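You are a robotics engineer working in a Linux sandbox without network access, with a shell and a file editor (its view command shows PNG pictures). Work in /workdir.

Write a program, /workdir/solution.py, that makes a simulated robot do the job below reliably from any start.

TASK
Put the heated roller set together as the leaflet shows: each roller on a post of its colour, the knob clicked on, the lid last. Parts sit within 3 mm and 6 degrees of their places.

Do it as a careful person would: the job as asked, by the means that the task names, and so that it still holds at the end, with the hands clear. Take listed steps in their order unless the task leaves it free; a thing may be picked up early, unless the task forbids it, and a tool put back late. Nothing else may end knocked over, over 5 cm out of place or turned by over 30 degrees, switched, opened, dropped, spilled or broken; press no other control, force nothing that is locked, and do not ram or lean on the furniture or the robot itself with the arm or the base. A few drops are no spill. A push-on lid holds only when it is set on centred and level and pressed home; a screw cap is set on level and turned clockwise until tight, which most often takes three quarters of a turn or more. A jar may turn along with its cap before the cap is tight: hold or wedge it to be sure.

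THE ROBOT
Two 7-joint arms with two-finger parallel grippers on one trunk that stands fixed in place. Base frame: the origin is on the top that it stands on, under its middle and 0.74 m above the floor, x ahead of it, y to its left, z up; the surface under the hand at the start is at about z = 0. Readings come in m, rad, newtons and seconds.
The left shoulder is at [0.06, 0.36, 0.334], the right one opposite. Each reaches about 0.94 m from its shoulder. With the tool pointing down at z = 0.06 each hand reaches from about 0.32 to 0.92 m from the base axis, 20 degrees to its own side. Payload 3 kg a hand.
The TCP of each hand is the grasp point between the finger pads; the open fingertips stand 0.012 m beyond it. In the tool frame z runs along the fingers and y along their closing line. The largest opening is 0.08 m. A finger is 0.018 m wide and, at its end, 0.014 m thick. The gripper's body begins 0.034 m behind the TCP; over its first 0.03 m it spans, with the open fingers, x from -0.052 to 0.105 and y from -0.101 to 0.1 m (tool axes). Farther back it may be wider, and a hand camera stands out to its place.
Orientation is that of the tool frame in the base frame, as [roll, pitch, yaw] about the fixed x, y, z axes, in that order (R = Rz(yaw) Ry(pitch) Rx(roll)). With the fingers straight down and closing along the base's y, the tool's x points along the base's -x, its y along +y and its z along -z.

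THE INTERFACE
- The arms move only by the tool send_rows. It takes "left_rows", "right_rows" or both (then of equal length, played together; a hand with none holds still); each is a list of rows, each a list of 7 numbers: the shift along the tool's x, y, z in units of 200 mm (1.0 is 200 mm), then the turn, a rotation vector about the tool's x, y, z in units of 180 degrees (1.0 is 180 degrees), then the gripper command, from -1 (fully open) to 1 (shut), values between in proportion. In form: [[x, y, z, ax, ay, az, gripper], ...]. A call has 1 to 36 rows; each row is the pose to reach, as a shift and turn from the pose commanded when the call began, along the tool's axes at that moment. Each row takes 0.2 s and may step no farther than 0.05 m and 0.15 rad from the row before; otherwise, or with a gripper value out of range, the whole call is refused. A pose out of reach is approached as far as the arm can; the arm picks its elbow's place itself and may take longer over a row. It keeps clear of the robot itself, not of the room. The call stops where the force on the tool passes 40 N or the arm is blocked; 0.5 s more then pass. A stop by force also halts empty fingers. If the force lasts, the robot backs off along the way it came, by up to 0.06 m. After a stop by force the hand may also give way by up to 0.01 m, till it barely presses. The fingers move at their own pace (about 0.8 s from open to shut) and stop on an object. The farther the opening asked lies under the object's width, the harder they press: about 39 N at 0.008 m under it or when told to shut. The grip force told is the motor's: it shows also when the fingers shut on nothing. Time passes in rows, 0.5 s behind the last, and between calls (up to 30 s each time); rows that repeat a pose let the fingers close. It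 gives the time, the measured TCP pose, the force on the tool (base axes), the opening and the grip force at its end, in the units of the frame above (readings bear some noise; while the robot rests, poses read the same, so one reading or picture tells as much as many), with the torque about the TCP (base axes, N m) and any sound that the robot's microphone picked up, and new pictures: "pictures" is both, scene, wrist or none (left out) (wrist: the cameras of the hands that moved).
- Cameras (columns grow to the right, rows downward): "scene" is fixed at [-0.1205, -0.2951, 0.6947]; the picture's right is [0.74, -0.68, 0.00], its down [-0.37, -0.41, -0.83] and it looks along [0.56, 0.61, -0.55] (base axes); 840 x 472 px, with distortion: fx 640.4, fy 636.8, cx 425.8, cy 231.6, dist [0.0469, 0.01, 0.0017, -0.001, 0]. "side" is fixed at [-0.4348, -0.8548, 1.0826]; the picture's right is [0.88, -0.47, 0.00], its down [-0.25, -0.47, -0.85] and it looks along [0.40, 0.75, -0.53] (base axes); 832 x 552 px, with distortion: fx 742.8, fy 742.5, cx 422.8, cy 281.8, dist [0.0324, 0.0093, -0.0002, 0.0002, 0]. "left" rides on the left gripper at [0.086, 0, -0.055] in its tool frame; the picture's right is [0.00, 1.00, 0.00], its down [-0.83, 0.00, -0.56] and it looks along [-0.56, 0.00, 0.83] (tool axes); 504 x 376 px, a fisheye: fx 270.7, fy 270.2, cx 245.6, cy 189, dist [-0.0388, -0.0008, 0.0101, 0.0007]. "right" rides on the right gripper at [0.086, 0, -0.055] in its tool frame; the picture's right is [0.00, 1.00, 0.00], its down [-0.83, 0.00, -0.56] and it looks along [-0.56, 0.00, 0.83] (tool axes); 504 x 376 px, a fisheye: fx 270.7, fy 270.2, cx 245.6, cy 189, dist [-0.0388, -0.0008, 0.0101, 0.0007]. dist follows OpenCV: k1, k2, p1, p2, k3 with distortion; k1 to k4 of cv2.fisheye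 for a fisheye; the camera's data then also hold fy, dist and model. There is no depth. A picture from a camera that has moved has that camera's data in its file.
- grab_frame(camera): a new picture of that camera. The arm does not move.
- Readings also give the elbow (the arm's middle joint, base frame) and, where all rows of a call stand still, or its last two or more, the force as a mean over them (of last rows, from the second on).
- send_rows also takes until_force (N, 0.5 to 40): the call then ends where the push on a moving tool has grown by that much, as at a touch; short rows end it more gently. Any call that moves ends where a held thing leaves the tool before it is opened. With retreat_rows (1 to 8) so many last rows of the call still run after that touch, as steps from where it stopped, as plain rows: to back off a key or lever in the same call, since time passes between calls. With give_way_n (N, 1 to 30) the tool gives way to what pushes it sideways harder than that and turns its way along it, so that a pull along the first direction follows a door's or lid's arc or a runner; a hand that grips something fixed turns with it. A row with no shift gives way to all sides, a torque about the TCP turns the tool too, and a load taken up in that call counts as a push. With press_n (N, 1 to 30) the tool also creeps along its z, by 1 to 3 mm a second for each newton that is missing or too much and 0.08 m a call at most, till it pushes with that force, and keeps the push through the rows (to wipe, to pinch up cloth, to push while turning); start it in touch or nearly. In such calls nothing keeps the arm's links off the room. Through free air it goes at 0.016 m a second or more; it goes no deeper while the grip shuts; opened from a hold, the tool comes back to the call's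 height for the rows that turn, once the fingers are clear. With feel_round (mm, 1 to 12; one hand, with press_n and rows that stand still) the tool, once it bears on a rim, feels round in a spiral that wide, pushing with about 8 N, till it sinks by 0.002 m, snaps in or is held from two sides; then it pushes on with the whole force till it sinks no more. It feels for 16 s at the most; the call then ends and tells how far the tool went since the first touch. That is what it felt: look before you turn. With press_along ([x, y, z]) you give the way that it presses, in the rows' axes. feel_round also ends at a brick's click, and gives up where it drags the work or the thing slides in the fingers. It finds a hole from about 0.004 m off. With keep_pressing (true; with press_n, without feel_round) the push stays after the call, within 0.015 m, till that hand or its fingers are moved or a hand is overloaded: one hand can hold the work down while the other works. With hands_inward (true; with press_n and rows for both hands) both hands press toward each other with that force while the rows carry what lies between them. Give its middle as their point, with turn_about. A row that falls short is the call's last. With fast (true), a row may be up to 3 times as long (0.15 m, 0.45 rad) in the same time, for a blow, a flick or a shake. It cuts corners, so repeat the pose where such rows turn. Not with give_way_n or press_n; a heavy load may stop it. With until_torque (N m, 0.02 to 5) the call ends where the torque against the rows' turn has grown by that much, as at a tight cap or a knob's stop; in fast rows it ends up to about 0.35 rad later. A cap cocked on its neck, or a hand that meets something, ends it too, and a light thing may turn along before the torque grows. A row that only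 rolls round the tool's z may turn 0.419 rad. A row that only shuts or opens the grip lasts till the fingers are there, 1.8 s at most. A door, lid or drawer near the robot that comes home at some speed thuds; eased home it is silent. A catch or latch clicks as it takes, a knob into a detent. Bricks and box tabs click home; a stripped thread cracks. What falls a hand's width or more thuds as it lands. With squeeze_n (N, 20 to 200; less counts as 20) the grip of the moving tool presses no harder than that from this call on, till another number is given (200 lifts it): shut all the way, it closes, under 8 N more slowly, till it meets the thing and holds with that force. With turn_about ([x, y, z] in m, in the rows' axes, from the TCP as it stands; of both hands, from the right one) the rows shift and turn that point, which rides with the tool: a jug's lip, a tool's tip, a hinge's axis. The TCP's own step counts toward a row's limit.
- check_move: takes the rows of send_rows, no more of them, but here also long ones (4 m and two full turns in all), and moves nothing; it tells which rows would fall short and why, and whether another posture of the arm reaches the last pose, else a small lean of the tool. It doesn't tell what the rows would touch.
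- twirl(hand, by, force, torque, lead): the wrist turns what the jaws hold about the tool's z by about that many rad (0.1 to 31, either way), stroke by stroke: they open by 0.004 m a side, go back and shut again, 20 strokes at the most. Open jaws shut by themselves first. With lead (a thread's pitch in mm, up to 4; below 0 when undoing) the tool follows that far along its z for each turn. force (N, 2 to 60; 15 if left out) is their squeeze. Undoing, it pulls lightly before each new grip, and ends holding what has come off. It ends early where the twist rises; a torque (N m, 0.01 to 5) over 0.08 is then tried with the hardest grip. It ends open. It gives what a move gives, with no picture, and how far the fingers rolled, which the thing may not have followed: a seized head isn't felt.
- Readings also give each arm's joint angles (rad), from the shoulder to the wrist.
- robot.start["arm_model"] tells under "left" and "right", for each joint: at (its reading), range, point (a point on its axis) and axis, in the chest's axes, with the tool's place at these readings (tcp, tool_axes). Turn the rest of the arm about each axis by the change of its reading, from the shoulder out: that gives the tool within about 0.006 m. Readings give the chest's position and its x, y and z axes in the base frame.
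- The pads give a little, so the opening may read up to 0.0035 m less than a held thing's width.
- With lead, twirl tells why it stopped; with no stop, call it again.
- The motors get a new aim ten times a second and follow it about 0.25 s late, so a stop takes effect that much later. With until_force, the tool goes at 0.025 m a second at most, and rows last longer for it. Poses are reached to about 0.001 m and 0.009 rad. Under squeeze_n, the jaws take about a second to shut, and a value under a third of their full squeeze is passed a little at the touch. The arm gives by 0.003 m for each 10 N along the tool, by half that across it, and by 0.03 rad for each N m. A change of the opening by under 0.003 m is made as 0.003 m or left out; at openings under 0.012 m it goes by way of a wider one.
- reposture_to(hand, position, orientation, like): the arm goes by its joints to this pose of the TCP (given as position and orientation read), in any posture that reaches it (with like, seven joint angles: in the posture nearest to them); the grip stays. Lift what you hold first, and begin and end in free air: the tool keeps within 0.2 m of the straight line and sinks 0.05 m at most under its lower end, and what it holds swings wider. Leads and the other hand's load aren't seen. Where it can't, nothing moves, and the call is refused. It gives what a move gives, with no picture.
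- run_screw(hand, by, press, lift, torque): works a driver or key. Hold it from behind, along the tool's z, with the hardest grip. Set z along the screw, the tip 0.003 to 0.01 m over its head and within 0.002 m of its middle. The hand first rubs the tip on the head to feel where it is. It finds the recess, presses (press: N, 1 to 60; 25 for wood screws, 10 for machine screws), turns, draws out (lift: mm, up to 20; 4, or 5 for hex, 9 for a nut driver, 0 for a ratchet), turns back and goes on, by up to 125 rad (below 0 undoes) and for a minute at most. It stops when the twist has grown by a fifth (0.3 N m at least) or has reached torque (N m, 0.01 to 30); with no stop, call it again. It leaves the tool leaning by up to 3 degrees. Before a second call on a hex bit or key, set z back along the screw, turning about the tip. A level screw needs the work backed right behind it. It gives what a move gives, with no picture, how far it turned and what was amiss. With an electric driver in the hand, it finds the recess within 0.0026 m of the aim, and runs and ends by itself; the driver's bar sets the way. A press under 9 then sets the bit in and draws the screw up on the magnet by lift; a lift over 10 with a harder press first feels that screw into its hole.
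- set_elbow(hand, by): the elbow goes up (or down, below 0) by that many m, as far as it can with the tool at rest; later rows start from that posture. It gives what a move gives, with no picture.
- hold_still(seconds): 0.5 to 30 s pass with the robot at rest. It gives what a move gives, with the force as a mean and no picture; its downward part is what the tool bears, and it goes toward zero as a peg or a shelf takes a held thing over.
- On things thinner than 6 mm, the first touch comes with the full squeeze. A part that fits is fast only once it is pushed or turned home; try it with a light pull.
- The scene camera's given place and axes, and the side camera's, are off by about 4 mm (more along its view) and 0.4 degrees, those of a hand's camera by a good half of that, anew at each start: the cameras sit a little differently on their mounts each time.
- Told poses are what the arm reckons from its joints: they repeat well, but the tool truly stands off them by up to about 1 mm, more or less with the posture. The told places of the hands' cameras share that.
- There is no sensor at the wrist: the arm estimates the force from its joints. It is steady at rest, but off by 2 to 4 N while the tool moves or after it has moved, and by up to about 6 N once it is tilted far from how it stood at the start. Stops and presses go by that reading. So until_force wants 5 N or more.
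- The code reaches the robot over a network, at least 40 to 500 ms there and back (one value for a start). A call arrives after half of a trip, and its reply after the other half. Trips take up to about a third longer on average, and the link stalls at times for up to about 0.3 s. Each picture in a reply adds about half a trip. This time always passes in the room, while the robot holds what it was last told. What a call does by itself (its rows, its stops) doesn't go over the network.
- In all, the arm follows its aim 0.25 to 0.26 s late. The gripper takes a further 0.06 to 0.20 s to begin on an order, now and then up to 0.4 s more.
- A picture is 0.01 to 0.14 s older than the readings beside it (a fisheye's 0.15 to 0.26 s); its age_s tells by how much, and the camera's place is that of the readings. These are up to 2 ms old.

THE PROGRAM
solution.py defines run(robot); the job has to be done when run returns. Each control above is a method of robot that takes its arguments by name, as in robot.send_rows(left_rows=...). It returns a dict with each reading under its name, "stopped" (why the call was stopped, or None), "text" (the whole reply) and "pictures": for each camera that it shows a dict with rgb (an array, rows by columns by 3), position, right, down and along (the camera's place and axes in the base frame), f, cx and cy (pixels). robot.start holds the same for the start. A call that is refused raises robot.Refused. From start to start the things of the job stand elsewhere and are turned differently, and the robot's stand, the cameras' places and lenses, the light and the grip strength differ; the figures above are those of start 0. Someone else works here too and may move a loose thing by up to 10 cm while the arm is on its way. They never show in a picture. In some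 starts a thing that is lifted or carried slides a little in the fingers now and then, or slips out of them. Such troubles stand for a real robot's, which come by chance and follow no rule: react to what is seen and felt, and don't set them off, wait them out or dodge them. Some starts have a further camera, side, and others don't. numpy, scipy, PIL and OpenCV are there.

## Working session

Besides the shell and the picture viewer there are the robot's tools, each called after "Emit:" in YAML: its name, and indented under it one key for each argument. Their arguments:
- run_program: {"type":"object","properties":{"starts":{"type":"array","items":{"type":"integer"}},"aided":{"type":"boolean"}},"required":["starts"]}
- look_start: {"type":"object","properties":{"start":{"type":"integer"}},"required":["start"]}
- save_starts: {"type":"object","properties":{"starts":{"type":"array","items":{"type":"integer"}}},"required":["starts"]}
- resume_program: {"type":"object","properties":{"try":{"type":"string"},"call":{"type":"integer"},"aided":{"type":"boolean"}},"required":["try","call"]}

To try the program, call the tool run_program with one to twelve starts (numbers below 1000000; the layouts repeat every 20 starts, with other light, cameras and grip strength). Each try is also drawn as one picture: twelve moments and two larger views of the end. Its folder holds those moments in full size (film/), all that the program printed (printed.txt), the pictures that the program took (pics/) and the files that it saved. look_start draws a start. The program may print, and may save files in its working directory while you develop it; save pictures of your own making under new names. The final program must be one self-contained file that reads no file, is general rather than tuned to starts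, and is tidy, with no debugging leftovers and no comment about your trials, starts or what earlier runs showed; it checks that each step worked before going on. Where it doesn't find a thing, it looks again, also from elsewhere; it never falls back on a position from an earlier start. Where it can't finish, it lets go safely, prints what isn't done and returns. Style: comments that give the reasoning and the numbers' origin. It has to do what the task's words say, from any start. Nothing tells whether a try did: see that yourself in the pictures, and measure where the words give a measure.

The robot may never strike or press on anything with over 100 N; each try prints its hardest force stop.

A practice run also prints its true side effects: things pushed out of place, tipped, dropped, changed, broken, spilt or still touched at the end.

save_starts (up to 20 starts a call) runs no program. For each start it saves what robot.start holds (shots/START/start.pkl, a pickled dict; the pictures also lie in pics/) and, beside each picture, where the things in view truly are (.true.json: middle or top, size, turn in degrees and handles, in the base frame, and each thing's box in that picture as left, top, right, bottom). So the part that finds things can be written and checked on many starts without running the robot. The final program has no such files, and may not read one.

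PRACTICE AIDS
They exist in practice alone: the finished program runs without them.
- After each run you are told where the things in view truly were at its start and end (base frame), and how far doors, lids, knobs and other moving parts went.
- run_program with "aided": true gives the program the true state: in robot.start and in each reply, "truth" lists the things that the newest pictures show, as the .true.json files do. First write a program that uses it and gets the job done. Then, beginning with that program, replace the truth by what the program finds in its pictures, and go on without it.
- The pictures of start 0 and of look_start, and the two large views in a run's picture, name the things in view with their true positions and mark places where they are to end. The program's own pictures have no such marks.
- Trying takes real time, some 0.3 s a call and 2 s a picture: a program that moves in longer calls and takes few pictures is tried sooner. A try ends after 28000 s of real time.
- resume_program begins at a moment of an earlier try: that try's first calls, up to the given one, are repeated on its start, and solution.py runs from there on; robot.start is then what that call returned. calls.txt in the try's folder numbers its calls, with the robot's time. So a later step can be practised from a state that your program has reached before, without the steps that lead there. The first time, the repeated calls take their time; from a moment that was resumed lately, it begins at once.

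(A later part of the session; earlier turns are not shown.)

View /workdir/tmp/end_a.png

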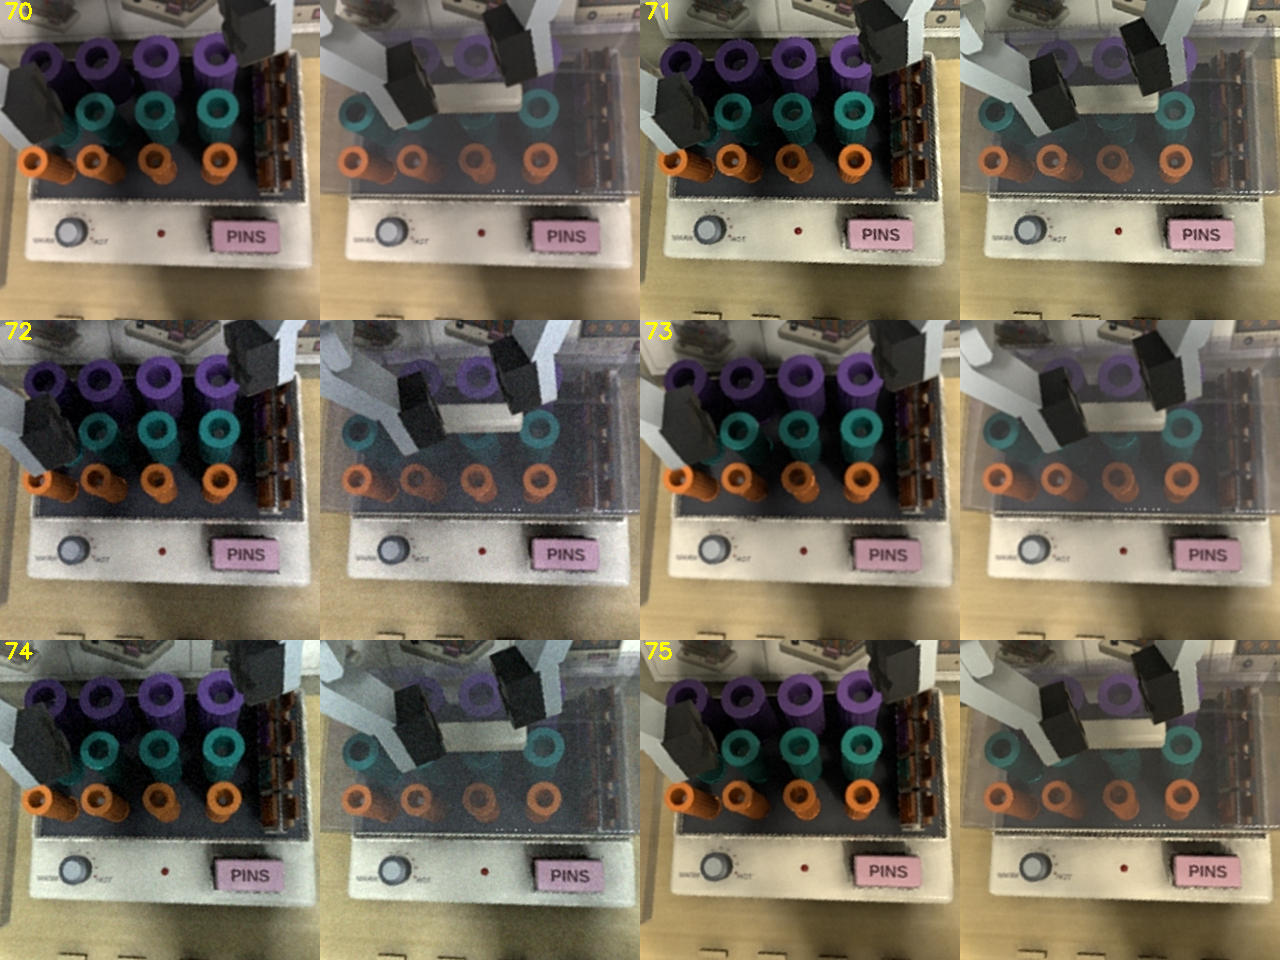

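View /workdir/tmp/end_b.png

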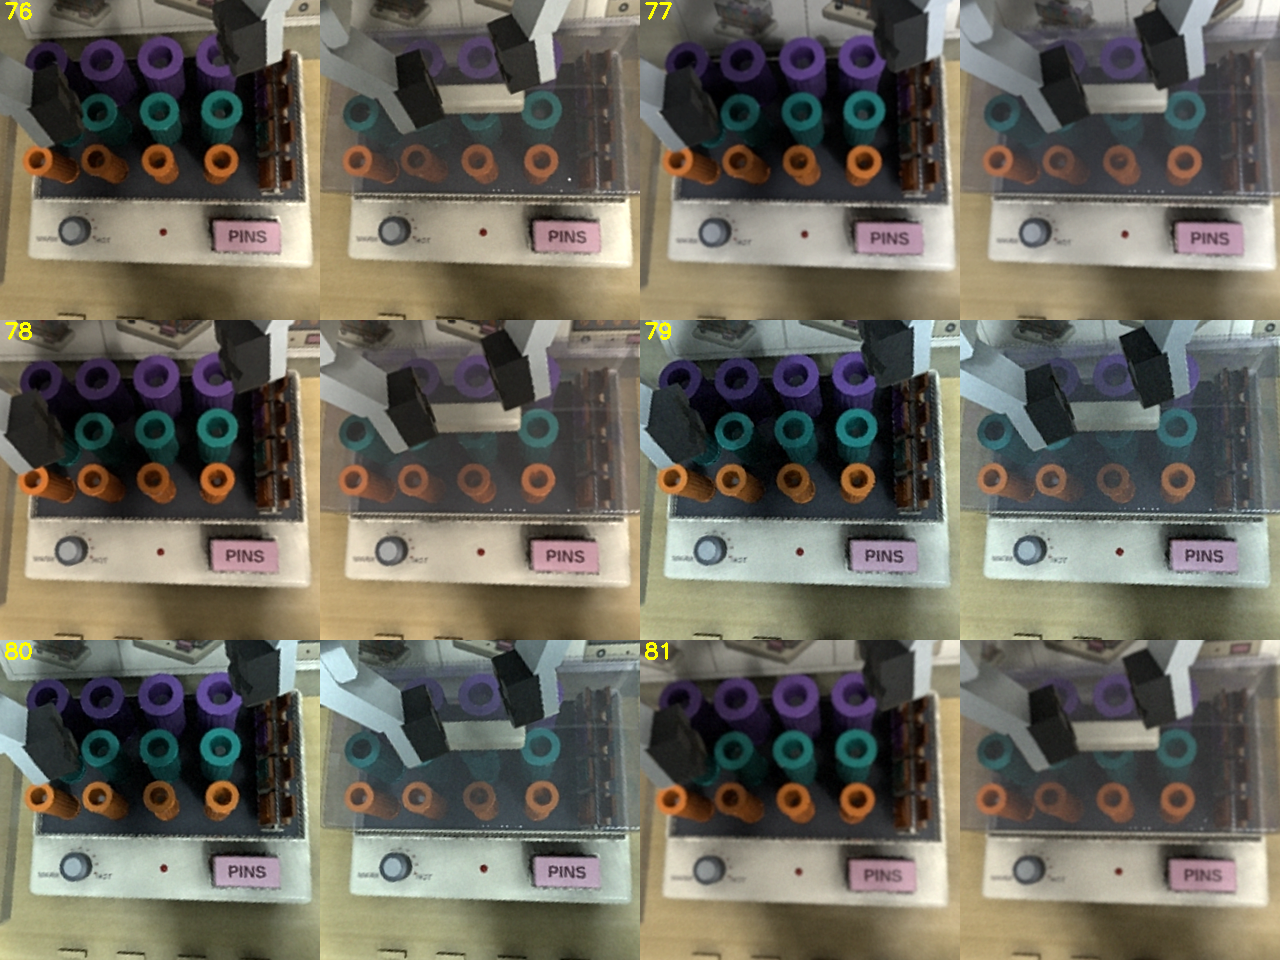

